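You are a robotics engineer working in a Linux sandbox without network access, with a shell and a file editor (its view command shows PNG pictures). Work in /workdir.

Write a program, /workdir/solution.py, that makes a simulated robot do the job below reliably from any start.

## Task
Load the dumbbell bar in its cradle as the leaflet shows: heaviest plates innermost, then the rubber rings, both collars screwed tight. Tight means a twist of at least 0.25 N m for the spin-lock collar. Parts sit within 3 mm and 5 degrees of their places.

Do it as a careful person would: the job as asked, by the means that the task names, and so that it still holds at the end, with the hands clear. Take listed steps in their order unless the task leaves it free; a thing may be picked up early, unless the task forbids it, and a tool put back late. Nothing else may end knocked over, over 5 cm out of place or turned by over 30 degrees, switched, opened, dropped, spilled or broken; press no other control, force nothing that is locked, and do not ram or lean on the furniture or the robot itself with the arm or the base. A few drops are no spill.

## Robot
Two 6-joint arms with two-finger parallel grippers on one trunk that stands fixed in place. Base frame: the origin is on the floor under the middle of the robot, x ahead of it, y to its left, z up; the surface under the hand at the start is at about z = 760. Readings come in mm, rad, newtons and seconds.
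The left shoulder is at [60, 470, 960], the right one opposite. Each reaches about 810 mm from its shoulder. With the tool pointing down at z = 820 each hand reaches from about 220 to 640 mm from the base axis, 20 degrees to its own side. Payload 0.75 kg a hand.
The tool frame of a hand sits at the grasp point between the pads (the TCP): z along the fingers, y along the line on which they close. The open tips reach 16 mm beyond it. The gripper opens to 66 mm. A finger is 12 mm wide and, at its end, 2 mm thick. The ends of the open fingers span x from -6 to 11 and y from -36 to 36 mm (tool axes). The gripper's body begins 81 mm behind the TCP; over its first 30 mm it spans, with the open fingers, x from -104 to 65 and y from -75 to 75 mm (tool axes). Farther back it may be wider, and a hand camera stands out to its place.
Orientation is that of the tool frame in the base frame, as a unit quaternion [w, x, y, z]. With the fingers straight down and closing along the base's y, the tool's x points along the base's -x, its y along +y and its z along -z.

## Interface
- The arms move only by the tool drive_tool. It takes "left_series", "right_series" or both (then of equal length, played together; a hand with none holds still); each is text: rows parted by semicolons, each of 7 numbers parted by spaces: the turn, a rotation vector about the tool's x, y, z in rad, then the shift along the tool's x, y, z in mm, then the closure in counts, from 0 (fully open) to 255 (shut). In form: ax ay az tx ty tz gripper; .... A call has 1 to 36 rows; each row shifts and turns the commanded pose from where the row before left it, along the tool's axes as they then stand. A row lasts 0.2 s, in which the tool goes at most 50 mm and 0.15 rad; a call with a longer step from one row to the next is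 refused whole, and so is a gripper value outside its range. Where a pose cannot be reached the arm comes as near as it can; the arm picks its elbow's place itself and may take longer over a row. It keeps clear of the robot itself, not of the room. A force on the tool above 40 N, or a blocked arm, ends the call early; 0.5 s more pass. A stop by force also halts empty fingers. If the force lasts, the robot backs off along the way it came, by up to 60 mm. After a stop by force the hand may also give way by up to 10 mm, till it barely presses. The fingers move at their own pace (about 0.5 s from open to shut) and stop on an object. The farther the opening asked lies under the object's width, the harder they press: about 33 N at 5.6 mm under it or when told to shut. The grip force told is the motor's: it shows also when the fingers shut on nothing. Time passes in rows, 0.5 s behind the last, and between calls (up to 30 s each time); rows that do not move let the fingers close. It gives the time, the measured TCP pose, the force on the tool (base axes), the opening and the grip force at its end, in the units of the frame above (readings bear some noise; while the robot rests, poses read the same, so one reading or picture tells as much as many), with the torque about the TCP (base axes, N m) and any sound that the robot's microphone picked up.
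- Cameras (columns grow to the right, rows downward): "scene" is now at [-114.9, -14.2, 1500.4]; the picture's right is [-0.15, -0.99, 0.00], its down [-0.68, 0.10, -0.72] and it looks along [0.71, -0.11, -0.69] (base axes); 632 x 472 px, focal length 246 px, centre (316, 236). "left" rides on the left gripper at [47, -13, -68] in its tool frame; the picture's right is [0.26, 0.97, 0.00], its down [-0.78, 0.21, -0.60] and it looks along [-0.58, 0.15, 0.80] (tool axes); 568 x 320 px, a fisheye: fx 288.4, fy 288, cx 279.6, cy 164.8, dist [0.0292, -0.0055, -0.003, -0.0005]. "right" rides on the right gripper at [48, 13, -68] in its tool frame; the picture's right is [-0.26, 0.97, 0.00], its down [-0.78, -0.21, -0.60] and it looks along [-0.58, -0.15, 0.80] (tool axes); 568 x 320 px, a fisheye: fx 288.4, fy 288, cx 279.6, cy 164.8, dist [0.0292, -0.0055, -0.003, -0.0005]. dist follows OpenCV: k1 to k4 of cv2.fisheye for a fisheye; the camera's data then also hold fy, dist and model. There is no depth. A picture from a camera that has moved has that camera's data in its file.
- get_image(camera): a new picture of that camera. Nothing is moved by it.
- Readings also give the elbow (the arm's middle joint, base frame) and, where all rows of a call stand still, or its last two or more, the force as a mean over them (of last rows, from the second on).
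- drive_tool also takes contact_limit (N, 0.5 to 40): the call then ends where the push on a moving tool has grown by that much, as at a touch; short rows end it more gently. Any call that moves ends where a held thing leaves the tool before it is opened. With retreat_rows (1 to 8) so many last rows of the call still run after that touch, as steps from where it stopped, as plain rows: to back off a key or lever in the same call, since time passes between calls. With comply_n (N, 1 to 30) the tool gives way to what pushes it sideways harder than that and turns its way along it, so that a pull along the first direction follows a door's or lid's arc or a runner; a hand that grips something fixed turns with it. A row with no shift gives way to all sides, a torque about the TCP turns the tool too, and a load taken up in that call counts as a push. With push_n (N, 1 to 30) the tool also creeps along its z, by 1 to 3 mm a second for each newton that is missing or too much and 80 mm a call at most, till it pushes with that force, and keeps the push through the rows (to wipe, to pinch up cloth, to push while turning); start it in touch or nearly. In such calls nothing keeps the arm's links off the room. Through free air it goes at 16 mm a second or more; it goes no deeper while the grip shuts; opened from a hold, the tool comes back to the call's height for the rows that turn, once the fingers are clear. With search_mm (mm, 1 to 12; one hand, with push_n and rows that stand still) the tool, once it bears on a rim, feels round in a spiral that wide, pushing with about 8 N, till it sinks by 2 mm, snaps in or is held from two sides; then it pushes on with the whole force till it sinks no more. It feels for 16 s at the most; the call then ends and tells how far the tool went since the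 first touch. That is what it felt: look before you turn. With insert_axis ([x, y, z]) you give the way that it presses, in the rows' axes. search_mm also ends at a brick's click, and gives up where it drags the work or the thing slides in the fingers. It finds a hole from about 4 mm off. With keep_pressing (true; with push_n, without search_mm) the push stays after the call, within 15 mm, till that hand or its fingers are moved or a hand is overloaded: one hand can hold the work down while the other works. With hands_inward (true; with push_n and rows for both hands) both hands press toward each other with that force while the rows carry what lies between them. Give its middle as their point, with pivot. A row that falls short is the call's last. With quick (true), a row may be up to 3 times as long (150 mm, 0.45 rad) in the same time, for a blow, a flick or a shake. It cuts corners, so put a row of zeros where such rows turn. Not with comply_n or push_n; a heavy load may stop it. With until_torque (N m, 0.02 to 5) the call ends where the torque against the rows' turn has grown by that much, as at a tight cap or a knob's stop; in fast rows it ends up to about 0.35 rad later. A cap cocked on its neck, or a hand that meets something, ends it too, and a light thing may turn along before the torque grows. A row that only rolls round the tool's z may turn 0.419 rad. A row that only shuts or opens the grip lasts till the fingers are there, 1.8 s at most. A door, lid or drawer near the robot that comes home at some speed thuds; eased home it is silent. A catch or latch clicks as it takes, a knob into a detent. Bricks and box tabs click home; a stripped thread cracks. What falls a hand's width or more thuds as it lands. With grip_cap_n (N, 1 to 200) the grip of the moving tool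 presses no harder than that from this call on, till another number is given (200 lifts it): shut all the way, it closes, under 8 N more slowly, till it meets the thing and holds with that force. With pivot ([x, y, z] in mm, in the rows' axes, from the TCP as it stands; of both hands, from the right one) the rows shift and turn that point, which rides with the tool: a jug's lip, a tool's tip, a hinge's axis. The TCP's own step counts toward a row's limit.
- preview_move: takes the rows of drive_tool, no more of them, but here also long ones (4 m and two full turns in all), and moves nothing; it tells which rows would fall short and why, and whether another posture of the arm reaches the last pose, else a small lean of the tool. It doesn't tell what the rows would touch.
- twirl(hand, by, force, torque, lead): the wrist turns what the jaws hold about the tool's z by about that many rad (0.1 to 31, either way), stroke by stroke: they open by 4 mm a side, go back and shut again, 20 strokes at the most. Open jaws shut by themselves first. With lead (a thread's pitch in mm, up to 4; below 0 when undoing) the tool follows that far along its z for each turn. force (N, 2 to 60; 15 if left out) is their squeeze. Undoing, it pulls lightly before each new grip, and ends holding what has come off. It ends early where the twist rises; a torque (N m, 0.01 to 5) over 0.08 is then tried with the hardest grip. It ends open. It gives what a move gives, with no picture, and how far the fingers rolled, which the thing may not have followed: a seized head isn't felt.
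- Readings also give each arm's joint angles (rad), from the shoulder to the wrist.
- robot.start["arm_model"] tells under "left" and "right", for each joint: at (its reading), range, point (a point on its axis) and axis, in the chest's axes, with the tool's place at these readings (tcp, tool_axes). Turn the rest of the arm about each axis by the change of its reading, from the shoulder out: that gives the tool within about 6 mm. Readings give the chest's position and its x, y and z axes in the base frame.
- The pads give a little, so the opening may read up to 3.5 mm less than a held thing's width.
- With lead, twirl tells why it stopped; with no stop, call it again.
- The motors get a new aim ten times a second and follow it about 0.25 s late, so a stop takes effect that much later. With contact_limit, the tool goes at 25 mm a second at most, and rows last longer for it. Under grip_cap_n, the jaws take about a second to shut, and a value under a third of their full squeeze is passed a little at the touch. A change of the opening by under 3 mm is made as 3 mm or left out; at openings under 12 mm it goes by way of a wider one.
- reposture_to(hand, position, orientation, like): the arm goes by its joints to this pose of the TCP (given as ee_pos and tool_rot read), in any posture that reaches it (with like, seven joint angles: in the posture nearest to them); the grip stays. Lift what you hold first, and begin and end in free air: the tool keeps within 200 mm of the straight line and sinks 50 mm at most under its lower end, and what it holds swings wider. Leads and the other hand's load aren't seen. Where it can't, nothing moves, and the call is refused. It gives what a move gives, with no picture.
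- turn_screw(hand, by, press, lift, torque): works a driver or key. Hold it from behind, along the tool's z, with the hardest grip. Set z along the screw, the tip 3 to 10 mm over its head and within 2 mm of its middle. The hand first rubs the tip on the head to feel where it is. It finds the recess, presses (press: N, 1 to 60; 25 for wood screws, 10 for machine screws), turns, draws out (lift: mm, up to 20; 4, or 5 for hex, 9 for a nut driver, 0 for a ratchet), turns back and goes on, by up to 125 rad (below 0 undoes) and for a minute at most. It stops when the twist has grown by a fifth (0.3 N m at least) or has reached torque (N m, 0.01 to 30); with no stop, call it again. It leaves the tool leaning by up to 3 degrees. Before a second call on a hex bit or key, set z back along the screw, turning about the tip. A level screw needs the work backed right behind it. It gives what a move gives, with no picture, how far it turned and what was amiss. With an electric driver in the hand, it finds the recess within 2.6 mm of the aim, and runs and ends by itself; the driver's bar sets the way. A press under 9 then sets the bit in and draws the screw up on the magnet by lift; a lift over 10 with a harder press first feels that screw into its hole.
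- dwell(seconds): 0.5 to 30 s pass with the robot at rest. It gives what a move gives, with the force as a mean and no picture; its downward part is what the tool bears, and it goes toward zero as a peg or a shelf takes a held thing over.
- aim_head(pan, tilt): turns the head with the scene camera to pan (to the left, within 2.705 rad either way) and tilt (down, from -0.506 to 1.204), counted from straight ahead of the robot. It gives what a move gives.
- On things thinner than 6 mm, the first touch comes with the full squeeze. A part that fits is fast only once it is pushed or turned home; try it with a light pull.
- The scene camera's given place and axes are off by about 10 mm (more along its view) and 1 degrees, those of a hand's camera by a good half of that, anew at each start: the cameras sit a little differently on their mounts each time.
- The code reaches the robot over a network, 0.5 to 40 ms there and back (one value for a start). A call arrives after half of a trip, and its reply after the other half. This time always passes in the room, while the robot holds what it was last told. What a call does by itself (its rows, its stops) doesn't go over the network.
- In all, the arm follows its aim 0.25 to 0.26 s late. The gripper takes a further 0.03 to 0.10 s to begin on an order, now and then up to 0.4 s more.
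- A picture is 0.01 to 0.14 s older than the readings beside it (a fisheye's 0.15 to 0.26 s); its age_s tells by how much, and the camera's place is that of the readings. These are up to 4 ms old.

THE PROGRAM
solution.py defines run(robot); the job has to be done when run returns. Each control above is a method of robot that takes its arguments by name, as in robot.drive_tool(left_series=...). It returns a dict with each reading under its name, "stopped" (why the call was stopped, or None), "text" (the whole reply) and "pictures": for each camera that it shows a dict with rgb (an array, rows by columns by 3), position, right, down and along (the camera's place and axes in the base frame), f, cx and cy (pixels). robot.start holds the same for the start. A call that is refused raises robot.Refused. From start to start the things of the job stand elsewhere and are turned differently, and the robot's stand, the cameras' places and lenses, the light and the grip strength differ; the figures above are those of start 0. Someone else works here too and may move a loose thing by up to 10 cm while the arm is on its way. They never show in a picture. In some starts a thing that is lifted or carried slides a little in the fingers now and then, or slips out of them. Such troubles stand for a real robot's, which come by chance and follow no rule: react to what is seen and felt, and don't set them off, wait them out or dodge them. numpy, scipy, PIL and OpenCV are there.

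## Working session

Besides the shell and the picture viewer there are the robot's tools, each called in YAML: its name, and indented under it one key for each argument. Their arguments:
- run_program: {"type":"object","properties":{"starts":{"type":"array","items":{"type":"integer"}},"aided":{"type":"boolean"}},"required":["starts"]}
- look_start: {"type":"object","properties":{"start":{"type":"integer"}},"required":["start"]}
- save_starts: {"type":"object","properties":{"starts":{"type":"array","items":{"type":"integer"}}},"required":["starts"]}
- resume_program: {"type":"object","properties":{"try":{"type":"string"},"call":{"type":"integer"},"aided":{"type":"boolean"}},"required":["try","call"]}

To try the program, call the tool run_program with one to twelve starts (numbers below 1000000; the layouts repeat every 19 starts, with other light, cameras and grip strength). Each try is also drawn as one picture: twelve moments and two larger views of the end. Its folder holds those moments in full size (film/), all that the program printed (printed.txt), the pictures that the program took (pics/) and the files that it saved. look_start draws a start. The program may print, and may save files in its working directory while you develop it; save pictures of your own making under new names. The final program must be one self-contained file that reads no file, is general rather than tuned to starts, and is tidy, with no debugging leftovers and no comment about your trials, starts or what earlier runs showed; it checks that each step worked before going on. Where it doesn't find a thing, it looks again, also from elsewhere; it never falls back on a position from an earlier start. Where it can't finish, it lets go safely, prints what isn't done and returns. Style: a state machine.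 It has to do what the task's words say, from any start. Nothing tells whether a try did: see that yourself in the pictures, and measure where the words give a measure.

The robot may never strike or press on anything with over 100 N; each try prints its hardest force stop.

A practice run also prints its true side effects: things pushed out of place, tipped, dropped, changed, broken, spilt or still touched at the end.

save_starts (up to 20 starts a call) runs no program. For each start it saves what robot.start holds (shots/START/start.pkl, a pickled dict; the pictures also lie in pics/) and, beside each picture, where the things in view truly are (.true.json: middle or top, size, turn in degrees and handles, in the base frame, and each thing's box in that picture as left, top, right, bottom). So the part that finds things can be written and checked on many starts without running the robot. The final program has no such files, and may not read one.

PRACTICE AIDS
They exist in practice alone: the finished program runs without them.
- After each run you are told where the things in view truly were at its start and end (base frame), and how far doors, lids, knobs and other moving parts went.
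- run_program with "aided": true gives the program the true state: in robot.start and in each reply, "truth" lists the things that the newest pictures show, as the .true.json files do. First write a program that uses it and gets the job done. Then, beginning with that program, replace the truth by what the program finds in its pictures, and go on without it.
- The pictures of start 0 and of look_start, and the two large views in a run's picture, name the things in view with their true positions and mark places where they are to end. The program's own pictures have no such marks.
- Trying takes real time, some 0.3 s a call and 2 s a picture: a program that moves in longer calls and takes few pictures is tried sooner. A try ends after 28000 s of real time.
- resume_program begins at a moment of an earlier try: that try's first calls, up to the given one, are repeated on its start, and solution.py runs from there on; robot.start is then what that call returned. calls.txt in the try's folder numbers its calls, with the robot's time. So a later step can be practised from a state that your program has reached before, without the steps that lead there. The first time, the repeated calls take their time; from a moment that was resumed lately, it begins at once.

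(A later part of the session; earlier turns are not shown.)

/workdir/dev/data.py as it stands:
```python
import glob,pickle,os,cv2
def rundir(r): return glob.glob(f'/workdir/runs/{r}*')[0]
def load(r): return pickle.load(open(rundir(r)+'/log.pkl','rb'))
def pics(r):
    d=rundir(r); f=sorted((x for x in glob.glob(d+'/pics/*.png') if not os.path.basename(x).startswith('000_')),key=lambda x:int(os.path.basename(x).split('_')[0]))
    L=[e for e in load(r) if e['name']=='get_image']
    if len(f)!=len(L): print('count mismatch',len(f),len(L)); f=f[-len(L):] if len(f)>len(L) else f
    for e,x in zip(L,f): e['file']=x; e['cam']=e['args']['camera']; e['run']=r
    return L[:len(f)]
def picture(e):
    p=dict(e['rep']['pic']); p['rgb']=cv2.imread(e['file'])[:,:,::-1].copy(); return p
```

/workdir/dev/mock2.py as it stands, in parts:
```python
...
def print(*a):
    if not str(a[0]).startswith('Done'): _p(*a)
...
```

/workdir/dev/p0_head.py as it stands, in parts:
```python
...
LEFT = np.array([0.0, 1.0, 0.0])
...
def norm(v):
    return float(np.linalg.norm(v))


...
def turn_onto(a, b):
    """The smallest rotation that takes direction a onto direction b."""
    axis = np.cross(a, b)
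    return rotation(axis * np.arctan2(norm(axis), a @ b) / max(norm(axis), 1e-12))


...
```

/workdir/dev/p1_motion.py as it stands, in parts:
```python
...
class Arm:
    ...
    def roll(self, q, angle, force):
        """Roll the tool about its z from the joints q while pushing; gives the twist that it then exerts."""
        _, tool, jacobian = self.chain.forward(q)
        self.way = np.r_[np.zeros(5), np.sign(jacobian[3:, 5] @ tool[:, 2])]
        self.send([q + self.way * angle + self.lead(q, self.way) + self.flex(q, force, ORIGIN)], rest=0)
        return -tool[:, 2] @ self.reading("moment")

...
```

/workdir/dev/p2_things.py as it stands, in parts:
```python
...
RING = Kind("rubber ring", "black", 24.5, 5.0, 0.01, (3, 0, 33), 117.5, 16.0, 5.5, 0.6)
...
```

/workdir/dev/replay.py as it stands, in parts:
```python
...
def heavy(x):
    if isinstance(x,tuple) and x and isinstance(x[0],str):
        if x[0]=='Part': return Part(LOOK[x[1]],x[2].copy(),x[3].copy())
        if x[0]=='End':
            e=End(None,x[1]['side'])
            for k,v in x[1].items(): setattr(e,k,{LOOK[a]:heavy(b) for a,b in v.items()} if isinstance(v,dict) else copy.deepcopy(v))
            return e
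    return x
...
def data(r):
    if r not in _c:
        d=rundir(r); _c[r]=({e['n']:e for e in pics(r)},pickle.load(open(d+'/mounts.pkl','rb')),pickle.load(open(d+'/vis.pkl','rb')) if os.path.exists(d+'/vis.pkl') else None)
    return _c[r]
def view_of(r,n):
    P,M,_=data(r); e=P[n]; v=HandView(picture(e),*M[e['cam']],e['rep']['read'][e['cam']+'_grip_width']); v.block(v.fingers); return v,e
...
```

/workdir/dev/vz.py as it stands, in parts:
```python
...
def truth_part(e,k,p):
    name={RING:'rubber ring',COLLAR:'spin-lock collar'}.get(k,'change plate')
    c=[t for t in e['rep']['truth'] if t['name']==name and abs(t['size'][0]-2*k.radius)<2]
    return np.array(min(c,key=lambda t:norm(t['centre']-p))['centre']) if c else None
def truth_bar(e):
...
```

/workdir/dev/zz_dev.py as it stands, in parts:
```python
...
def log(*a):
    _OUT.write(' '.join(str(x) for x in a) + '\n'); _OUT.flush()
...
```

```bash
cd /workdir; awk '/== call 7[0-9][0-9] .*grasp left collar/{f=1} f' runs/028_start6/out.txt | cut -c1-250 | awk '/== call 1057/{exit} {print}' | grep -v "roll #" | tail -75
```

```text
   find #718 moved [ 2.3 19.4  3.8] err [-13.6  25.1  -3.3] n [ 6.1 56.5  4.4] | 0.67/132 chr0.67 ; 0.67/132 chr0.67 ; 0.53/143 chr0.51 met0.57
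== call 718 t=919 real=1367 grasp left collar
   refine #720 moved [ -1.5 -17.8  -2.5] err [-15.1   7.2  -5.9] n [ 7.2 56.5  3.2] | 0.65/145 chr0.61 met0.81
   refine #722 moved [  2.1 -10.5   1.7] err [-13.   -3.3  -4.1] n [ 7.9 56.4  2.5] | 0.75/154 chr0.73 met0.72
== call 724 t=926 real=1376 lift left collar
   held #726 w=50.2 [-3.9 -0.3  2.6] n [0.6 0.1 1. ] err [-10.7  -2.7  -4.7] | 0.75/126 chr0.71 met0.85 ; 0.78/126 chr0.74 met0.85 ; 0.37/142 chr0.32 met0.61 ; 0.28/145 chr0.20 met0.76 ; 0.29/149 chr0.21 met0.80
== call 726 t=928 real=1380 carry left collar
== call 729 t=934 real=1387 aim left collar
   held #730 w=50.2 [-4.1 -0.2  2.9] n [ 0. -0.  0.] err [-10.7  -4.9  -8.1] | 0.87/126 chr0.84 met0.88
   bar #730 moved [-12.3 -13.6  -3. ] err [-18.   -3.  -13.5] ax [ 7.6 56.2  5.5] slack [0.5 6.1 6.2 5.3 5.8] true [2.  5.  6.  6.  5.5] | 0.99/214 bla0.91 blu0.95 gre0.93 red0.93 yel0.94
   held #732 w=50.2 [-4.2 -0.2  2.9] n [-0.1  0.1 -0.1] err [-7.5 -3.2 -7.9] | 0.83/126 chr0.80 met0.85
   bar #732 moved [6.2 1.4 4.1] err [-11.8  -1.6  -9.5] ax [ 6.3 56.4  5.2] slack [0.  5.7 5.9 5.2 5.9] true [2.  5.  6.  6.  5.5] | 0.98/281 bla0.91 blu0.94 gre0.95 met0.90 red0.91 yel0.96
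   held #734 w=50.2 [-4.2 -0.2  2.9] n [-0.   0.1 -0. ] err [-8.6 -3.5 -7.6] | 0.88/126 chr0.86 met0.88
   bar #734 moved [ 1.2 -0.3  0.4] err [-10.6  -2.   -9.1] ax [ 6.2 56.4  5.1] slack [-0.4  5.5  5.7  5.3  5.9] true [2.  5.  6.  6.  5.5] | 0.92/245 blu0.92 gre0.94 met0.71 red0.90 yel0.96
== call 739 t=945 real=1407 thread left collar
      press #740 f=0.0 d=159.3 miss=[0.1 2.5 0.1] | part [473, 229, 850] y-35 t89 bar [474, 69, 850] y-90 t0 cradle [475, 70, 812] y-90 t0 holder [308, 270, 797] y-90 t0
      press #741 f=1.5 d=155.8 miss=[-1.2 -2.   0.3] | part [472, 225, 851] y-31 t89 bar [474, 69, 850] y-90 t0 cradle [475, 70, 812] y-90 t0 holder [308, 270, 797] y-90 t0
      press #742 f=1.5 d=155.2 miss=[-0.6  0.9  0.6] | part [472, 225, 851] y-28 t89 bar [474, 69, 850] y-90 t0 cradle [475, 70, 812] y-90 t0 holder [308, 270, 797] y-90 t0
      press #743 f=3.0 d=151.0 miss=[-0.8 -2.7  1.1] | part [472, 220, 850] y-30 t89 bar [474, 69, 850] y-90 t0 cradle [475, 70, 812] y-90 t0 holder [308, 270, 797] y-90 t0
      press #744 f=1.0 d=148.8 miss=[0.2 0.8 0.3] | part [472, 218, 850] y-37 t89 bar [474, 69, 850] y-90 t0 cradle [475, 70, 812] y-90 t0 holder [308, 270, 797] y-90 t0
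      press #745 f=1.0 d=148.0 miss=[0.2 2.5 0.3] | part [472, 218, 850] y-37 t89 bar [474, 69, 850] y-90 t0 cradle [475, 70, 812] y-90 t0 holder [308, 270, 797] y-90 t0
      press #746 f=2.0 d=147.5 miss=[0.4 0.7 0.3] | part [472, 217, 850] y-36 t89 bar [474, 69, 850] y-90 t0 cradle [475, 70, 812] y-90 t0 holder [308, 270, 797] y-90 t0
      press #747 f=3.0 d=145.8 miss=[ 0.4 -1.   0.2] | part [472, 215, 850] y-29 t89 bar [474, 69, 850] y-90 t0 cradle [475, 70, 812] y-90 t0 holder [308, 270, 797] y-90 t0
      press #748 f=3.0 d=142.5 miss=[ 0.4 -0.7  0. ] | part [472, 212, 850] y-26 t89 bar [474, 69, 850] y-90 t0 cradle [475, 70, 812] y-90 t0 holder [308, 270, 797] y-90 t0
      press #749 f=3.0 d=140.5 miss=[ 0.8  0.6 -0.3] | part [473, 210, 850] y0 t90 bar [474, 69, 850] y-90 t0 cradle [475, 70, 812] y-90 t0 holder [308, 270, 797] y-90 t0
      press #750 f=3.0 d=140.5 miss=[ 0.9  1.  -0.3] | part [473, 210, 850] y0 t90 bar [474, 69, 850] y-90 t0 cradle [475, 70, 812] y-90 t0 holder [308, 270, 797] y-90 t0
      press #751 f=4.0 d=140.5 miss=[ 1.   0.5 -0.3] | part [473, 210, 850] y0 t90 bar [474, 69, 850] y-90 t0 cradle [475, 70, 812] y-90 t0 holder [308, 270, 797] y-90 t0
      press #752 f=5.5 d=140.4 miss=[ 1.1  0.4 -0.2] | part [473, 210, 850] y0 t90 bar [474, 69, 850] y-90 t0 cradle [475, 70, 812] y-90 t0 holder [308, 270, 797] y-90 t0
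== call 756 t=959 real=1434 sight_bar left collar
   bar #758 moved [ 6.2 13.9 -1. ] err [ -4.4  11.9 -10.1] ax [ 4.7 56.5  5.9] slack [ 1.7  5.6  5.9  5.7  5.1 10. ] true [ 2.   5.   6.   6.   5.5 11. ] | 0.87/629 bla0.69 blu0.91 chr0.64 gre0.93 met0.91 red0.94 yel0.95
== call 758 t=960 real=1440 take_collar left collar
   bar #761 moved [-24.3 -19.   -6. ] err [-28.7  -7.  -16.1] ax [ 6.5 56.5  3.9] slack [-0.7  5.7  6.   4.6  5.1  9.9] true [ 2.   5.   6.   6.   5.5 11. ] | 0.97/465 blu0.96 chr0.95 gre0.94 met0.90 red0.96 yel0.96
   bar #764 moved [-2.2 -9.4  6.2] err [-30.9 -16.4  -9.9] ax [ 6.4 56.6  2.3] slack [ 0.6  4.8  6.2  5.   4.5 10.4] true [ 2.   5.   6.   6.   5.5 11. ] | 0.84/511 bla0.72 blu0.94 chr0.86 gre0.82 met0.65 red0.90 yel0.95
   bar #767 moved [3.2 1.6 0.1] err [-27.6 -14.8  -9.9] ax [ 6.4 56.6  2.5] slack [ 1.1  4.5  5.9  4.9  4.2 10.3] true [ 2.   5.   6.   6.   5.5 11. ] | 0.87/559 bla0.73 blu0.96 chr0.87 gre0.90 met0.68 red0.93 yel0.96
== call 767 t=976 real=1462 screw left collar
   bar #772 moved [ 1.6  0.4 -0.4] err [-26.  -14.4 -10.3] ax [ 6.6 56.5  2.9] slack [ 0.8  4.5  5.7  5.8  4.8 10.3] true [ 2.   5.   6.   6.   5.5 11. ] | 0.91/540 bla0.81 blu0.94 chr0.87 gre0.95 met0.80 red0.92 yel0.96
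   bar #809 moved [ 0.4 -0.2  0.3] err [-25.7 -14.7 -10. ] ax [ 6.7 56.5  2.9] slack [0.7 4.4 5.6 5.9 5.4 8.7] true [2.  5.  6.  6.  5.5 9. ] | 0.92/519 bla0.84 blu0.94 chr0.86 gre0.96 met0.83 red0.92 yel0.95
   bar #847 moved [ 0.2  0.3 -0.3] err [-25.4 -14.4 -10.3] ax [ 6.7 56.5  2.9] slack [0.5 4.  5.5 5.8 5.3 6.8] true [2.  5.  6.  6.  5.5 7. ] | 0.95/475 bla0.83 blu0.95 chr0.85 gre0.96 met0.92 red0.92 yel0.96
   bar #885 moved [-0.1  0.4 -0.1] err [-25.5 -14.  -10.4] ax [ 6.6 56.5  3.1] slack [0.4 4.2 5.3 5.6 5.2 5. ] true [2.  5.  5.  6.  5.5 6. ] | 0.92/470 bla0.84 blu0.94 chr0.81 gre0.96 met0.87 red0.91 yel0.96
   bar #928 moved [0.4 0.9 0. ] err [-25.1 -15.  -10.4] ax [ 6.6 56.5  3. ] slack [0.5 3.  3.5 3.9 2.8 3.5] true [1.  3.  3.  3.  2.5 3. ] | 0.91/484 bla0.82 blu0.95 chr0.73 gre0.96 met0.90 red0.93 yel0.94
   bar #968 moved [ 2.2 -3.7  0.1] err [-24.9 -14.7 -10.2] ax [ 6.5 56.6  3. ] slack [-0.3  0.7  1.5  1.5  1.1  1.8] true [1.  1.  1.  1.  1.5 2. ] | 0.93/492 bla0.86 blu0.95 chr0.79 gre0.96 met0.87 red0.94 yel0.96
   bar #1002 moved [ 1.3 -1.6 -0. ] err [-23.6 -15.3 -10.2] ax [ 6.8 56.5  3.1] slack [-0.8 -0.1  0.2  0.3  0.2  0. ] true [ 0.   0.   0.   0.  -0.5  0. ] | 0.93/490 bla0.81 blu0.94 chr0.82 gre0.95 met0.87 red0.94 yel0.96
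   bar #1011 moved [1.7 0.3 0.2] err [-22.9 -15.  -10.1] ax [ 7.  56.5  3.1] slack [-0.8 -0.1  0.3  0.4  0.3 -0. ] true [ 0.   0.   0.   0.  -0.5  0. ] | 0.91/500 bla0.80 blu0.94 chr0.76 gre0.95 met0.87 red0.92 yel0.96
== call 1014 t=1321 real=2080 step_done left collar
== call 1015 t=1325 real=2083 sight_bar right collar
   bar #1017 moved [-8.3 -9.1 -0.3] err [-1.2 -1.8  6.9] ax [ -1.7 -56.8  -3.8] slack [-1.3  2.9  6.   7.   7.3] true [ 7.  11.  14.  16.  16.5] | 0.80/635 bla0.61 blu0.96 gre0.95 met0.73 red0.88 rib0.28 thr0.63 yel0.96
== call 1017 t=1329 real=2091 find right collar
   find #1019 moved [12.8 14.1  8.5] err [ 0.4 10.8  9. ] n [ -1.3 -57.   -0.2] | 0.73/132 chr0.73 ; 0.72/132 chr0.72
== call 1019 t=1336 real=2098 grasp right collar
   refine #1021 moved [  5.7 -10.3  -0.5] err [6.1 0.5 8.5] n [ -1.9 -57.   -1.3] | 0.62/138 chr0.61 met0.67
   refine #1023 moved [ 0.2 -3.1 -3.4] err [ 6.4 -2.6  5.1] n [ -2.  -57.   -1.3] | 0.67/147 chr0.64 met0.78
== call 1025 t=1344 real=2107 lift right collar
   held #1027 w=50.2 [-1.4 -0.   3. ] n [-0.1 -0.2 -0.2] err [ 6.5 -2.8  5. ] | 0.84/128 chr0.80 met0.89
== call 1027 t=1345 real=2110 carry right collar
== call 1030 t=1350 real=2118 aim right collar
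   held #1031 w=50.2 [-1.5  0.   2.9] n [ 0.  -0.1  0.1] err [ 4.9 -1.4  7.6] | 0.88/127 chr0.86 met0.89
   bar #1031 moved [ 6.7 -9.6  2.2] err [  5.5 -11.4   9.1] ax [ -3.5 -56.8  -2.2] slack [-2.3  2.8  6.5  6.   7.8] true [ 7.  11.  14.  16.  16.5] | 0.77/263 bla0.90 blu0.94 gre0.86 met0.21 red0.93 yel0.95
   held #1033 w=50.2 [-1.5  0.   2.9] n [ 0.1 -0.1  0.2] err [ 5.5 -2.7  7.7] | 0.89/127 chr0.87 met0.89
   bar #1033 moved [ 0.6 -0.8 -0.2] err [  6.1 -12.2   8.9] ax [ -3.5 -56.9  -2.1] slack [-2.8  2.7  6.1  5.6  7.8] true [ 7.  11.  14.  16.  16.5] | 0.82/230 bla0.87 blu0.92 gre0.94 met0.23 red0.85 yel0.94
   held #1039 w=50.2 [-1.5  0.   3. ] n [-0.1  0.1 -0.2] err [ 5.1 -2.3  7.5] | 0.87/127 chr0.84 met0.89
   bar #1039 moved [-1.1 -0.1 -0.3] err [  5.1 -12.3   8.6] ax [ -3.1 -56.9  -1.7] slack [-3.   2.8  5.9  5.6  7.8] true [ 7.  11.  14.  16.  16.5] | 0.73/185 blu0.91 gre0.92 met0.29 red0.79 yel0.93
== call 1040 t=1362 real=2139 thread right collar
      press #1041 f=0.0 d=156.7 miss=[0.3 0.3 0.6] | part [477, -100, 852] y-81 t89 bar [477, 66, 850] y-90 t3 cradle [476, 68, 812] y-90 t0 holder [302, -128, 797] y-87 t0
      press #1042 f=1.5 d=150.9 miss=[-1.9  4.3  1.3] | part [475, -94, 852] y-41 t90 bar [477, 66, 850] y-90 t3 cradle [476, 68, 812] y-90 t0 holder [302, -128, 797] y-87 t0
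      press #1043 f=1.0 d=148.2 miss=[-0.8 -0.3 -0. ] | part [474, -92, 852] y-94 t90 bar [477, 66, 850] y-90 t3 cradle [476, 68, 812] y-90 t0 holder [302, -128, 797] y-87 t0
      press #1044 f=1.0 d=146.5 miss=[ 0.7 -2.3 -0.8] | part [476, -90, 851] y-82 t89 bar [477, 66, 850] y-90 t3 cradle [476, 68, 812] y-90 t0 holder [302, -128, 797] y-87 t0
      press #1045 f=2.0 d=144.5 miss=[ 0.6 -0.6 -1.3] | part [475, -88, 851] y-74 t89 bar [477, 66, 850] y-90 t3 cradle [476, 68, 812] y-90 t0 holder [302, -128, 797] y-87 t0
      press #1046 f=2.0 d=143.6 miss=[ 0.4 -2.1 -1.5] | part [475, -87, 851] y-75 t89 bar [477, 66, 850] y-90 t3 cradle [476, 68, 812] y-90 t0 holder [302, -128, 797] y-87 t0
      press #1047 f=3.0 d=143.3 miss=[ 0.4 -1.1 -1.5] | part [475, -87, 851] y-85 t89 bar [477, 66, 850] y-90 t3 cradle [476, 68, 812] y-90 t0 holder [302, -128, 797] y-87 t0
      press #1048 f=4.0 d=143.2 miss=[ 0.4 -0.4 -1.5] | part [475, -87, 851] y-84 t89 bar [477, 66, 850] y-90 t2 cradle [476, 68, 812] y-90 t0 holder [302, -128, 797] y-87 t0
      press #1049 f=5.5 d=143.0 miss=[ 0.2 -0.3 -1.4] | part [475, -87, 851] y-96 t89 bar [477, 66, 850] y-90 t2 cradle [476, 68, 812] y-90 t0 holder [302, -128, 797] y-87 t0
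== call 1053 t=1373 real=2178 sight_bar right collar
   bar #1055 moved [-6.2  8.8 -1.3] err [-1.1 -3.5  7.3] ax [ -1.8 -56.8  -4. ] slack [-2.1  2.   5.1  6.1  6.2  9.6] true [ 7.  11.  14.  15.  16.5 51. ] | 0.68/640 bla0.58 blu0.94 chr0.17 gre0.91 met0.68 red0.87 yel0.95
!! TROUBLE the collar does not show on the bar | part [476, -115, 770] y95 t180 bar [477, 66, 850] y-90 t2 cradle [476, 68, 812] y-90 t0 holder [302, -128, 797] y-87 t0
== call 1055 t=1374 real=2185 recover right collar
```

```bash
cd /workdir/dev; export OMP_NUM_THREADS=1 OPENBLAS_NUM_THREADS=1; python3 replay.py 028_start6:656,658,672,674,536,539
```

```text
028_start6 656 grasp collar ['0.64/145 chr0.61 met0.69'] [array([288.9, 347.1, 789.5])]
028_start6 658 grasp collar ['0.26/153 chr0.25 met0.25'] ['the left collar is no longer where it was']
028_start6 672 grasp collar ['0.72/145 chr0.69 met0.81'] [array([288.7, 345.7, 789.3])]
028_start6 674 grasp collar ['0.22/153 chr0.22 met0.17'] ['the left collar is no longer where it was']
028_start6 536 grasp rubber ring ['0.94/111 bla0.88 met0.95'] [array([307.1, 229.8, 803.6])]
028_start6 539 grasp rubber ring ['0.76/122 bla0.58 met0.95'] ['the left rubber ring is no longer where it was']
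```

View /workdir/view/a.png

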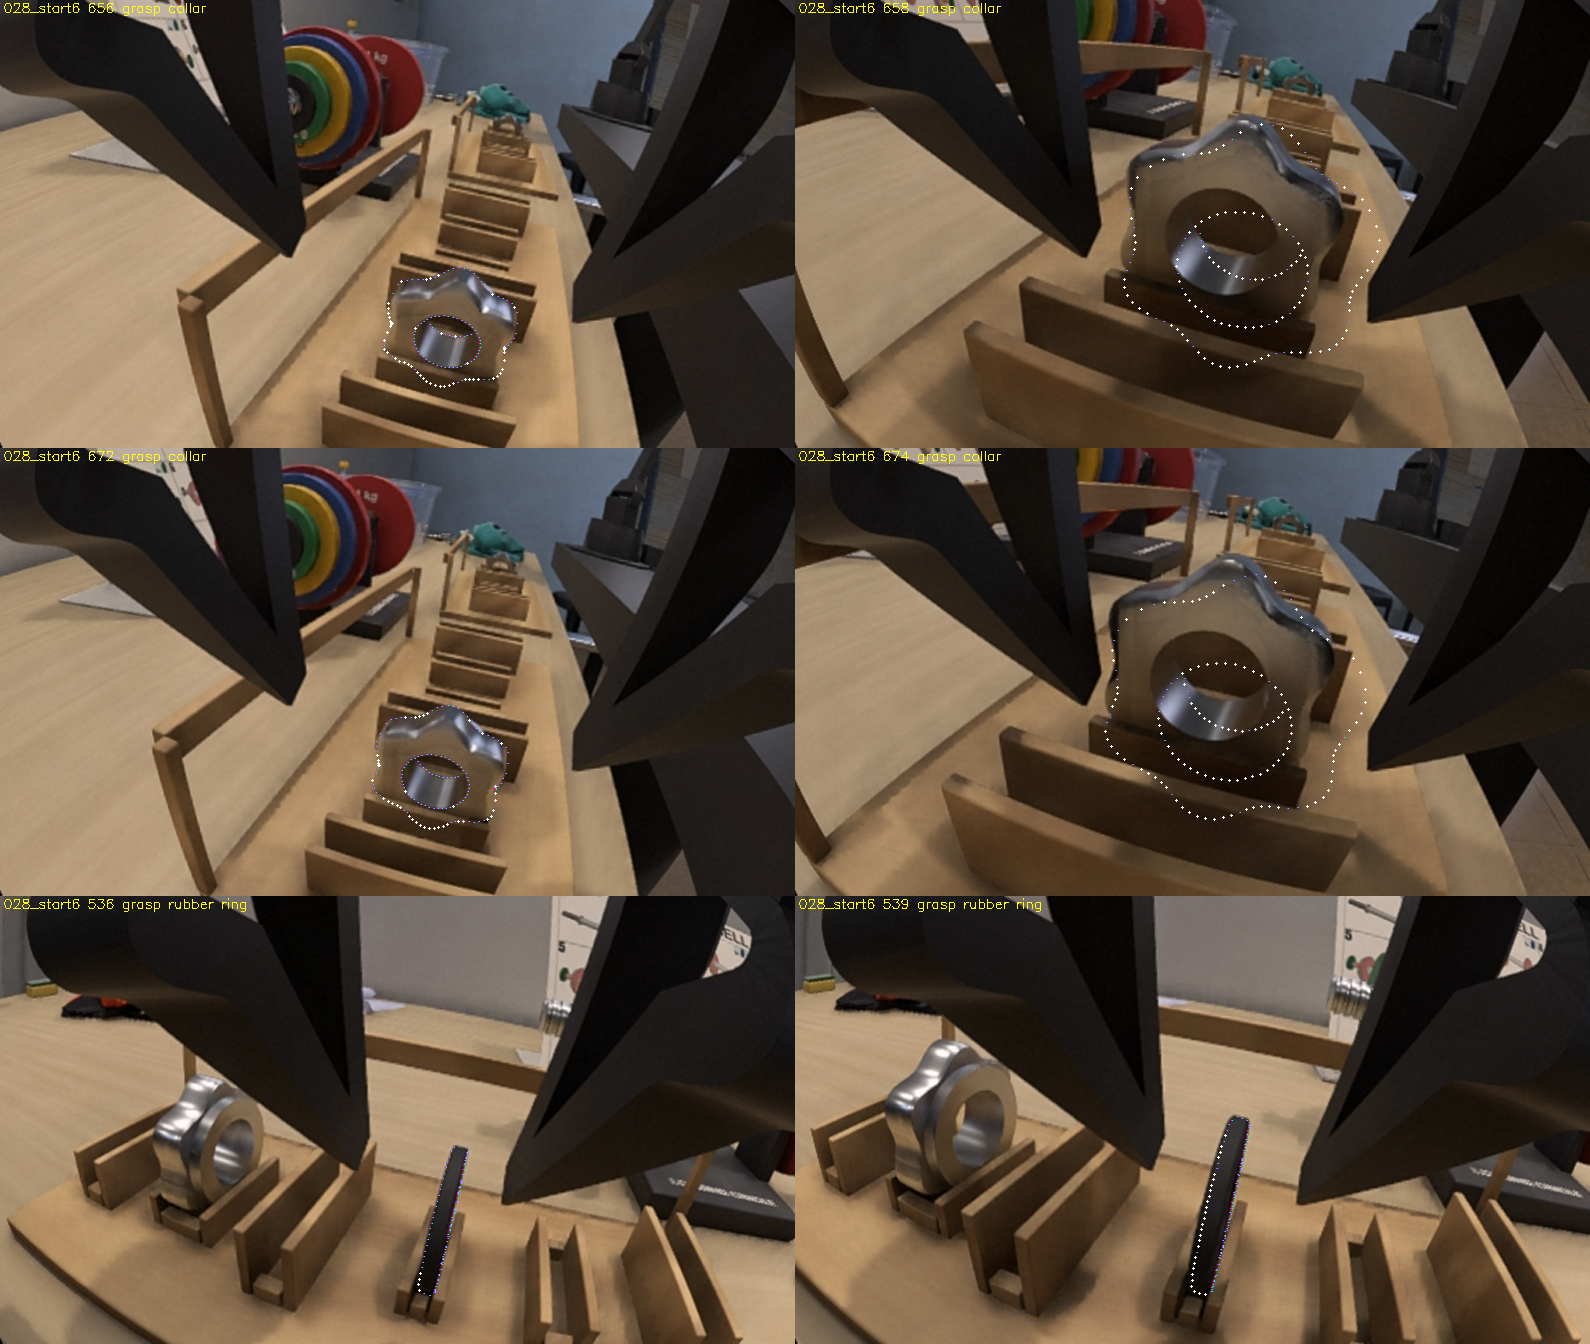

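```bash
cd /workdir/dev; cat > bt.py <<'E'
import sys; sys.path.insert(0,'/workdir/dev')
from data import *
import numpy as np
r=sys.argv[1]; a,b=(int(sys.argv[2]),int(sys.argv[3])) if len(sys.argv)>2 else (0,1e9)
last=None
for e in load(r):
    T=e['rep'].get('truth')
    if not T or not a<=e['n']<=b: continue
    B=[t for t in T if t['name']=='dumbbell bar']
    if not B: continue
    B=B[0]; c=np.array(B['centre'])
    P=sorted((round(t['centre'][1]-c[1]),t['name'][0]+str(int(t['size'][0]))) for t in T if t['name'] in('change plate','rubber ring','spin-lock collar') and abs(t['centre'][0]-c[0])<12 and t['centre'][2]>835)
    s=f"{B['centre']} y{B['yaw']} t{B['tilt']}"
    key=(tuple(B['centre']),B['tilt'])
    if key!=last: print(e['n'],e['name'],e['tag'],s,[f'{n}:{d}' for d,n in P]); last=key
E
python3 bt.py 028_start6 0 1060 | cut -c1-220 | tail -50
```

```text
1 reposture_to wake 1 kg plate [475.0, 70.0, 850.0] y-90.0 t0 []
64 drive_tool thread 1 kg plate [474.0, 70.0, 850.0] y-89.0 t0 ['c128:130']
68 drive_tool thread 1 kg plate [474.0, 69.0, 850.0] y-89.0 t0 ['c128:94']
406 drive_tool push 0.5 kg plate [474.0, 70.0, 850.0] y-90.0 t0 ['c93:-105', 'c113:-93', 'c128:-81', 'c128:81', 'c113:94', 'c93:105']
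443 drive_tool thread 0.25 kg plate [474.0, 69.0, 850.0] y-90.0 t0 ['c93:-102', 'c113:-92', 'c128:-80', 'c128:82', 'c113:95', 'c93:106', 'c68:151']
891 drive_tool screw collar [474.0, 71.0, 850.0] y-89.0 t0 ['r49:-121', 'c68:-113', 'c93:-102', 'c113:-92', 'c128:-81', 'c128:81', 'c113:93', 'c93:103', 'c68:113', 'r49:121', 's55:135']
936 drive_tool screw collar [476.0, 67.0, 850.0] y-90.0 t4 ['r49:-135', 'c68:-127', 'c93:-116', 'c113:-103', 'c128:-88', 'c128:81', 'c113:91', 'c93:101', 'c68:111', 'r49:119', 's55:133']
938 drive_tool screw collar [476.0, 67.0, 850.0] y-90.0 t3 ['r49:-135', 'c68:-127', 'c93:-116', 'c113:-103', 'c128:-88', 'c128:81', 'c113:91', 'c93:101', 'c68:111', 'r49:119', 's55:133']
941 drive_tool screw collar [476.0, 67.0, 850.0] y-90.0 t2 ['r49:-135', 'c68:-127', 'c93:-116', 'c113:-103', 'c128:-88', 'c128:81', 'c113:91', 'c93:101', 'c68:111', 'r49:119', 's55:133']
948 drive_tool screw collar [476.0, 67.0, 850.0] y-90.0 t1 ['r49:-135', 'c68:-127', 'c93:-116', 'c113:-103', 'c128:-88', 'c128:81', 'c113:91', 'c93:101', 'c68:111', 'r49:119', 's55:132']
951 drive_tool screw collar [476.0, 67.0, 850.0] y-90.0 t2 ['r49:-135', 'c68:-127', 'c93:-116', 'c113:-103', 'c128:-88', 'c128:81', 'c113:91', 'c93:101', 'c68:111', 'r49:119', 's55:132']
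953 drive_tool screw collar [476.0, 67.0, 850.0] y-90.0 t1 ['r49:-135', 'c68:-127', 'c93:-116', 'c113:-103', 'c128:-88', 'c128:81', 'c113:91', 'c93:101', 'c68:111', 'r49:119', 's55:132']
971 drive_tool screw collar [476.0, 67.0, 850.0] y-90.0 t0 ['r49:-135', 'c68:-127', 'c93:-116', 'c113:-103', 'c128:-88', 'c128:81', 'c113:91', 'c93:101', 'c68:111', 'r49:119', 's55:132']
978 drive_tool screw collar [476.0, 66.0, 850.0] y-90.0 t0 ['r49:-133', 'c68:-125', 'c93:-114', 'c113:-101', 'c128:-87', 'c128:80', 'c113:90', 'c93:100', 'c68:110', 'r49:118', 's55:131']
984 drive_tool screw collar [476.0, 66.0, 850.0] y-90.0 t1 ['r49:-134', 'c68:-125', 'c93:-114', 'c113:-101', 'c128:-87', 'c128:80', 'c113:90', 'c93:100', 'c68:110', 'r49:118', 's55:131']
985 drive_tool screw collar [476.0, 66.0, 850.0] y-90.0 t0 ['r49:-134', 'c68:-125', 'c93:-114', 'c113:-101', 'c128:-87', 'c128:80', 'c113:90', 'c93:100', 'c68:110', 'r49:118', 's55:131']
988 drive_tool screw collar [477.0, 66.0, 850.0] y-90.0 t0 ['r49:-134', 'c68:-125', 'c93:-114', 'c113:-101', 'c128:-87', 'c128:80', 'c113:90', 'c93:100', 'c68:110', 'r49:118', 's55:130']
989 drive_tool screw collar [476.0, 66.0, 850.0] y-90.0 t0 ['r49:-134', 'c68:-125', 'c93:-114', 'c113:-101', 'c128:-87', 'c128:80', 'c113:90', 'c93:100', 'c68:110', 'r49:118', 's55:130']
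1008 drive_tool screw collar [475.0, 66.0, 850.0] y-90.0 t9 ['r49:-134', 'c68:-126', 'c93:-114', 'c113:-101', 'c128:-87', 'c128:80', 'c113:90', 'c93:100', 'c68:110', 'r49:117', 's55:130']
1010 drive_tool screw collar [477.0, 66.0, 850.0] y-90.0 t3 ['r49:-134', 'c68:-126', 'c93:-114', 'c113:-101', 'c128:-87', 'c128:80', 'c113:90', 'c93:100', 'c68:110', 'r49:117', 's55:130']
1048 drive_tool thread collar [477.0, 66.0, 850.0] y-90.0 t2 ['s55:-153', 'r49:-134', 'c68:-126', 'c93:-114', 'c113:-101', 'c128:-87', 'c128:80', 'c113:90', 'c93:100', 'c68:110', 'r49:117', 's55:130']
```

```bash
cd /workdir/dev
cp -r . /tmp/x 2>/dev/null; mkdir -p old7; cp p*.py zz_dev.py old7/
cat > sl.py <<'E'
import sys,glob,os; sys.path.insert(0,'/workdir/dev')
from data import *
import numpy as np
from scipy.spatial.transform import Rotation
np.set_printoptions(precision=0,suppress=True)
SZ={'1 kg plate':128,'0.75 kg plate':113,'0.5 kg plate':93,'0.25 kg plate':68,'rubber ring':49,'collar':55}
for d in sorted(glob.glob('/workdir/runs/'+sys.argv[1]+'*')):
    if not os.path.exists(d+'/log.pkl'): continue
    L=pickle.load(open(d+'/log.pkl','rb')); last=None; ev=[]; lifts=0; tl=0
    for e in L:
        R=e['rep']
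        if 'left_ee_pos' not in R or 'truth' not in R or ' ' not in e['tag']: continue
        st,kind=e['tag'].split(' ',1)
        if kind not in SZ: continue
        if st not in('grasp','lift','carry','aim','put_back'): last=None; continue
        h='left' if 'left_series' in e['args'] else 'right' if 'right_series' in e['args'] else None
        if not h: continue
        p=np.array(R[h+'_ee_pos']); c=[np.array(t['centre']) for t in R['truth'] if abs(t['size'][0]-SZ[kind])<2 and t['name'] in('change plate','rubber ring','spin-lock collar')]
        if not c: continue
        c=min(c,key=lambda c:np.linalg.norm(c-p)); M=Rotation.from_quat(np.roll(R[h+'_tool_rot'],-1)).as_matrix(); rel=M.T@(c-p)
        if st=='grasp': last=rel; tl=R['time_s']; continue
        if last is not None and (np.linalg.norm((rel-last)[[0,2]])>(5 if st=='lift' else 9)): ev.append(f"#{e['n']} {h[0]} {e['tag']} dt={R['time_s']-tl:.1f} {rel-last} w={R[h+'_grip_width']} z={c[2]:.0f} {R['stopped'] or ''}"[:130])
        last=rel
    print(os.path.basename(d),len(L),*ev,sep='\n    ' if ev else ' ')
E
python3 sl.py 028; python3 sl.py 025; python3 sl.py 017; python3 sl.py 014
```

```text
014_start0 240
014_start11 191
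014_start13 23
014_start2 920Traceback (most recent call last):
  File "/workdir/dev/sl.py", line 18, in <module>
    p=np.array(R[h+'_ee_pos']); c=[np.array(t['centre']) for t in R['truth'] if abs(t['size'][0]-SZ[kind])<2 and t['name'] in('change plate','rubber ring','spin-lock collar')]
                                                                                    ~^^^^^^^^
KeyError: 'size'
Traceback (most recent call last):
  File "/workdir/dev/sl.py", line 18, in <module>
    p=np.array(R[h+'_ee_pos']); c=[np.array(t['centre']) for t in R['truth'] if abs(t['size'][0]-SZ[kind])<2 and t['name'] in('change plate','rubber ring','spin-lock collar')]
                                                                                    ~^^^^^^^^
KeyError: 'size'
Traceback (most recent call last):
  File "/workdir/dev/sl.py", line 18, in <module>
    p=np.array(R[h+'_ee_pos']); c=[np.array(t['centre']) for t in R['truth'] if abs(t['size'][0]-SZ[kind])<2 and t['name'] in('change plate','rubber ring','spin-lock collar')]
                                                                                    ~^^^^^^^^
KeyError: 'size'
```

```bash
cd /workdir/dev; sed -i "s/if abs(t\['size'\]\[0\]-SZ\[kind\])<2 and t\['name'\] in('change plate','rubber ring','spin-lock collar')/if t['name'] in('change plate','rubber ring','spin-lock collar') and abs(t['size'][0]-SZ[kind])<2/" sl.py; python3 sl.py 028; python3 sl.py 025; python3 sl.py 017
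```

```text
028_start0 1126
028_start1 1250
028_start11 1202
028_start13 1186
028_start14
    658
    #512 r put_back rubber ring dt=4.4 [ 3.  1. 26.] w=13.3 z=794 
    #513 r put_back rubber ring dt=5.9 [-1. -0. 49.] w=13.3 z=794 
    #514 r put_back rubber ring dt=7.3 [-7. 16. 62.] w=13.3 z=794 
    #614 r put_back rubber ring dt=85.8 [ 13. -23.  68.] w=13.3 z=787 
    #615 r put_back rubber ring dt=87.2 [20. 28. 76.] w=13.3 z=787 
028_start17
    1235
    #464 r put_back 0.25 kg plate dt=32.8 [-0.  0. 58.] w=18.0 z=803 
    #465 r put_back 0.25 kg plate dt=34.2 [31. 34. 79.] w=18.0 z=803 
028_start2
    142
    #77 r carry 1 kg plate dt=7.5 [-40.  -2.  96.] w=0.0 z=825 stopped in row 5 (right hand): the held thing left the tool; the comman
    #104 r put_back 1 kg plate dt=7.8 [-20.   2. -15.] w=9.8 z=962 
    #115 r put_back 1 kg plate dt=16.3 [12. -2. 11.] w=9.8 z=929 
    #116 r put_back 1 kg plate dt=17.0 [-15.   3.  -9.] w=9.8 z=940 
    #118 r put_back 1 kg plate dt=18.8 [ 9. -2.  2.] w=9.8 z=849 stopped in row 1 (right hand): the force on the tool passed its limit
    #119 r put_back 1 kg plate dt=19.9 [15. -2. 12.] w=9.8 z=892 
    #120 r put_back 1 kg plate dt=21.3 [-30.   5. -20.] w=9.8 z=861 stopped in row 2 (right hand): the arm was blocked; the commanded 
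    #121 r put_back 1 kg plate dt=22.3 [24. -3. 18.] w=9.8 z=885 
    #122 r put_back 1 kg plate dt=23.4 [-22.   4. -18.] w=9.8 z=855 stopped in row 2 (right hand): the arm was blocked; the commanded 
    #123 r put_back 1 kg plate dt=24.4 [28. -6. 23.] w=9.8 z=877 
    #124 r put_back 1 kg plate dt=25.9 [-32.   6. -23.] w=9.8 z=868 stopped in row 2 (right hand): the arm was blocked; the commanded 
    #125 r put_back 1 kg plate dt=26.9 [13. -3.  9.] w=9.8 z=873 
028_start3
    1281
    #501 l put_back rubber ring dt=4.9 [14. -1. 20.] w=12.4 z=794 
    #502 l put_back rubber ring dt=6.4 [ 1. -0. 50.] w=12.4 z=794 
    #503 l put_back rubber ring dt=7.8 [ 26. -17.  69.] w=12.4 z=794 
028_start4 1101
028_start5 1132
028_start6
    1220
    #34 l carry 1 kg plate dt=5.4 [-9. -0. -0.] w=9.9 z=932 
028_start7 1142
025_start0 254
025_start1 246
025_start11 307
025_start13 287
025_start14
    267
    #191 r lift 0.75 kg plate dt=1.5 [10. -1. 30.] w=9.6 z=825 
    #201 r put_back 0.75 kg plate dt=10.8 [-5.  3. 77.] w=17.8 z=825 
025_start2
    273
    #128 l lift 0.75 kg plate dt=1.5 [20.  1. 18.] w=9.8 z=826 
    #138 l put_back 0.75 kg plate dt=11.0 [-3.  1. 81.] w=17.9 z=825 
025_start3 260
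025_start4 253
025_start5 247
025_start6
    210
    #34 l carry 1 kg plate dt=5.3 [-9. -1. -1.] w=9.9 z=931 
    #119 r put_back 1 kg plate dt=36.9 [ 0.  2. 89.] w=17.8 z=833 
    #174 r put_back 1 kg plate dt=45.3 [-1.  3. 88.] w=17.8 z=834 
    #209 r put_back 1 kg plate dt=30.2 [-0.  3. 87.] w=17.8 z=833 
025_start7 260
025_start8 288
017_start0
    1381
    #624 r put_back rubber ring dt=30.2 [ 1.  1. 48.] w=12.6 z=794 
    #625 r put_back rubber ring dt=31.7 [51.  2. 78.] w=12.6 z=794 
    #667 r put_back rubber ring dt=35.1 [-0.  2. 49.] w=13.3 z=794 
    #668 r put_back rubber ring dt=36.6 [53. -1. 76.] w=13.3 z=794 
    #704 r put_back rubber ring dt=28.2 [ 1.  1. 49.] w=13.3 z=794 
    #705 r put_back rubber ring dt=29.7 [54.  2. 79.] w=13.3 z=794 
017_start11
    264
    #243 r put_back 0.75 kg plate dt=25.2 [-5. 10. 79.] w=17.9 z=826 
    #244 r put_back 0.75 kg plate dt=26.4 [13.  3. 25.] w=17.9 z=826 
017_start13 763
017_start2
    1360
    #634 r put_back rubber ring dt=34.0 [ 1.  1. 52.] w=13.3 z=794 
    #635 r put_back rubber ring dt=35.5 [52. -4. 80.] w=13.3 z=794 
```

```bash
cd /workdir/dev; export OMP_NUM_THREADS=1 OPENBLAS_NUM_THREADS=1; cat > r1.py <<'E'
from replay import *
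import glob
RS=[os.path.basename(d) for d in sorted(glob.glob('/workdir/runs/028_*'))]
RS=[r+'' for r in RS]
import data as D
D.rundir=lambda r:'/workdir/runs/'+r
for m in (vz,sys.modules['replay']): m.rundir=D.rundir
def true_held(r,n,kind):
    P,M,V=data(r); v,e=view_of(r,n)
    b=[x for x in V if x['n']==n and x['name']=='fit_bar' and x['out'] is not None]
    tb=truth_bar(e)
    if not b or tb is None: return None
    end=heavy(b[0]['after'][1]); c=truth_part(e,kind,v.tcp)
    # rotate by the axis error about the vertical as well
    Rz=turn_onto(tb[1],end.axis)
    return v.tool.T@(end.tip+Rz@(c-tb[0])-v.tcp)
if __name__=='__main__':
  for r in RS:
    P,M,V=data(r); out={}
    for x in V:
        if x['name']=='fit_held' and x['tag']=='aim rubber ring':
            t=true_held(r,x['n'],RING)
            if t is not None and x['out']: out.setdefault(P[x['n']]['cam'],[]).append((x['n'],t[[0,2]],x['out'][2][[0,2]]))
    for h,l in out.items(): print(r,h,' | '.join(f'{n} T{t} E{e}' for n,t,e in l[1:3]))
E
python3 r1.py
```

```text
028_start0 left 442 T[ 3.3 35.2] E[ 3.2 33.2] | 444 T[ 3.8 35.2] E[ 3.2 34. ]
028_start0 right 486 T[ 5.8 31.8] E[ 6.4 31. ] | 488 T[ 6.3 31.5] E[ 6.4 31.1]
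028_start1 left 483 T[ 4.2 32.9] E[ 4.3 31.8] | 485 T[ 4.1 33.3] E[ 4.3 31.9]
028_start1 right 640 T[ 3.3 32.2] E[ 3.4 31.9] | 644 T[ 3.  33.1] E[ 3.5 31.7]
028_start11 left 501 T[ 1.7 34.2] E[ 3.1 32.4] | 505 T[ 2.2 34.9] E[ 3.1 32.2]
028_start11 right 549 T[ 3.5 31.6] E[ 2.7 31.4] | 552 T[ 3.4 31.7] E[ 2.6 31.4]
028_start13 left 495 T[ 0.3 33.2] E[ 1.1 32. ] | 501 T[ 1.1 33.3] E[ 0.9 31.9]
028_start13 right 556 T[ 2.9 32.3] E[ 3.  32.1] | 558 T[ 3.3 32.9] E[ 3.1 31.9]
028_start14 left 464 T[ 3.4 31.1] E[ 3.4 30.1] | 469 T[ 3.7 31.5] E[ 3.4 30.5]
028_start14 right 533 T[ 2.4 33.9] E[ 2.9 33.9] | 535 T[ 2.4 34.4] E[ 1.8 42.7]
028_start17 left 540 T[ 3.5 32.9] E[ 4.1 33.2] | 545 T[ 3.8 33. ] E[ 4.2 33.3]
028_start17 right 625 T[ 3.8 32. ] E[ 4.6 31.4] | 628 T[ 4.5 33. ] E[ 4.6 31.5]
028_start3 left 520 T[ 3.2 33.2] E[ 2.6 33.1] | 525 T[ 2.9 33.9] E[ 2.6 33.2]
028_start3 right 577 T[ 3.1 31.9] E[ 4.3 30.5] | 581 T[ 2.8 32.4] E[ 4.2 30.8]
028_start4 left 443 T[ 4.  32.4] E[ 3.9 32.2] | 445 T[ 4.7 31.8] E[ 4.  31.1]
028_start4 right 484 T[ 2.5 33.5] E[ 2.6 31.6] | 486 T[ 1.9 32.8] E[ 2.7 31.6]
028_start5 left 479 T[ 3.2 33.5] E[ 3.4 31.8] | 483 T[ 3. 34.] E[ 3.2 33.2]
028_start5 right 534 T[ 5.5 31.8] E[ 5.2 32.2] | 538 T[ 5.5 31.9] E[ 5.1 32.5]
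028_start6 left 567 T[ 5.4 32.8] E[ 4.7 32.9] | 570 T[ 5.9 33.5] E[ 4.7 32.9]
028_start6 right 621 T[ 3.3 33.3] E[ 4.3 31.6] | 626 T[ 3.6 33.4] E[ 4.1 31.7]
028_start7 left 459 T[ 2.9 32.9] E[ 3.8 32.4] | 461 T[ 3.2 33.5] E[ 3.6 32.5]
028_start7 right 501 T[ 3.9 32. ] E[ 3.6 32.2] | 505 T[ 4.  31.1] E[ 3.8 32. ]
```

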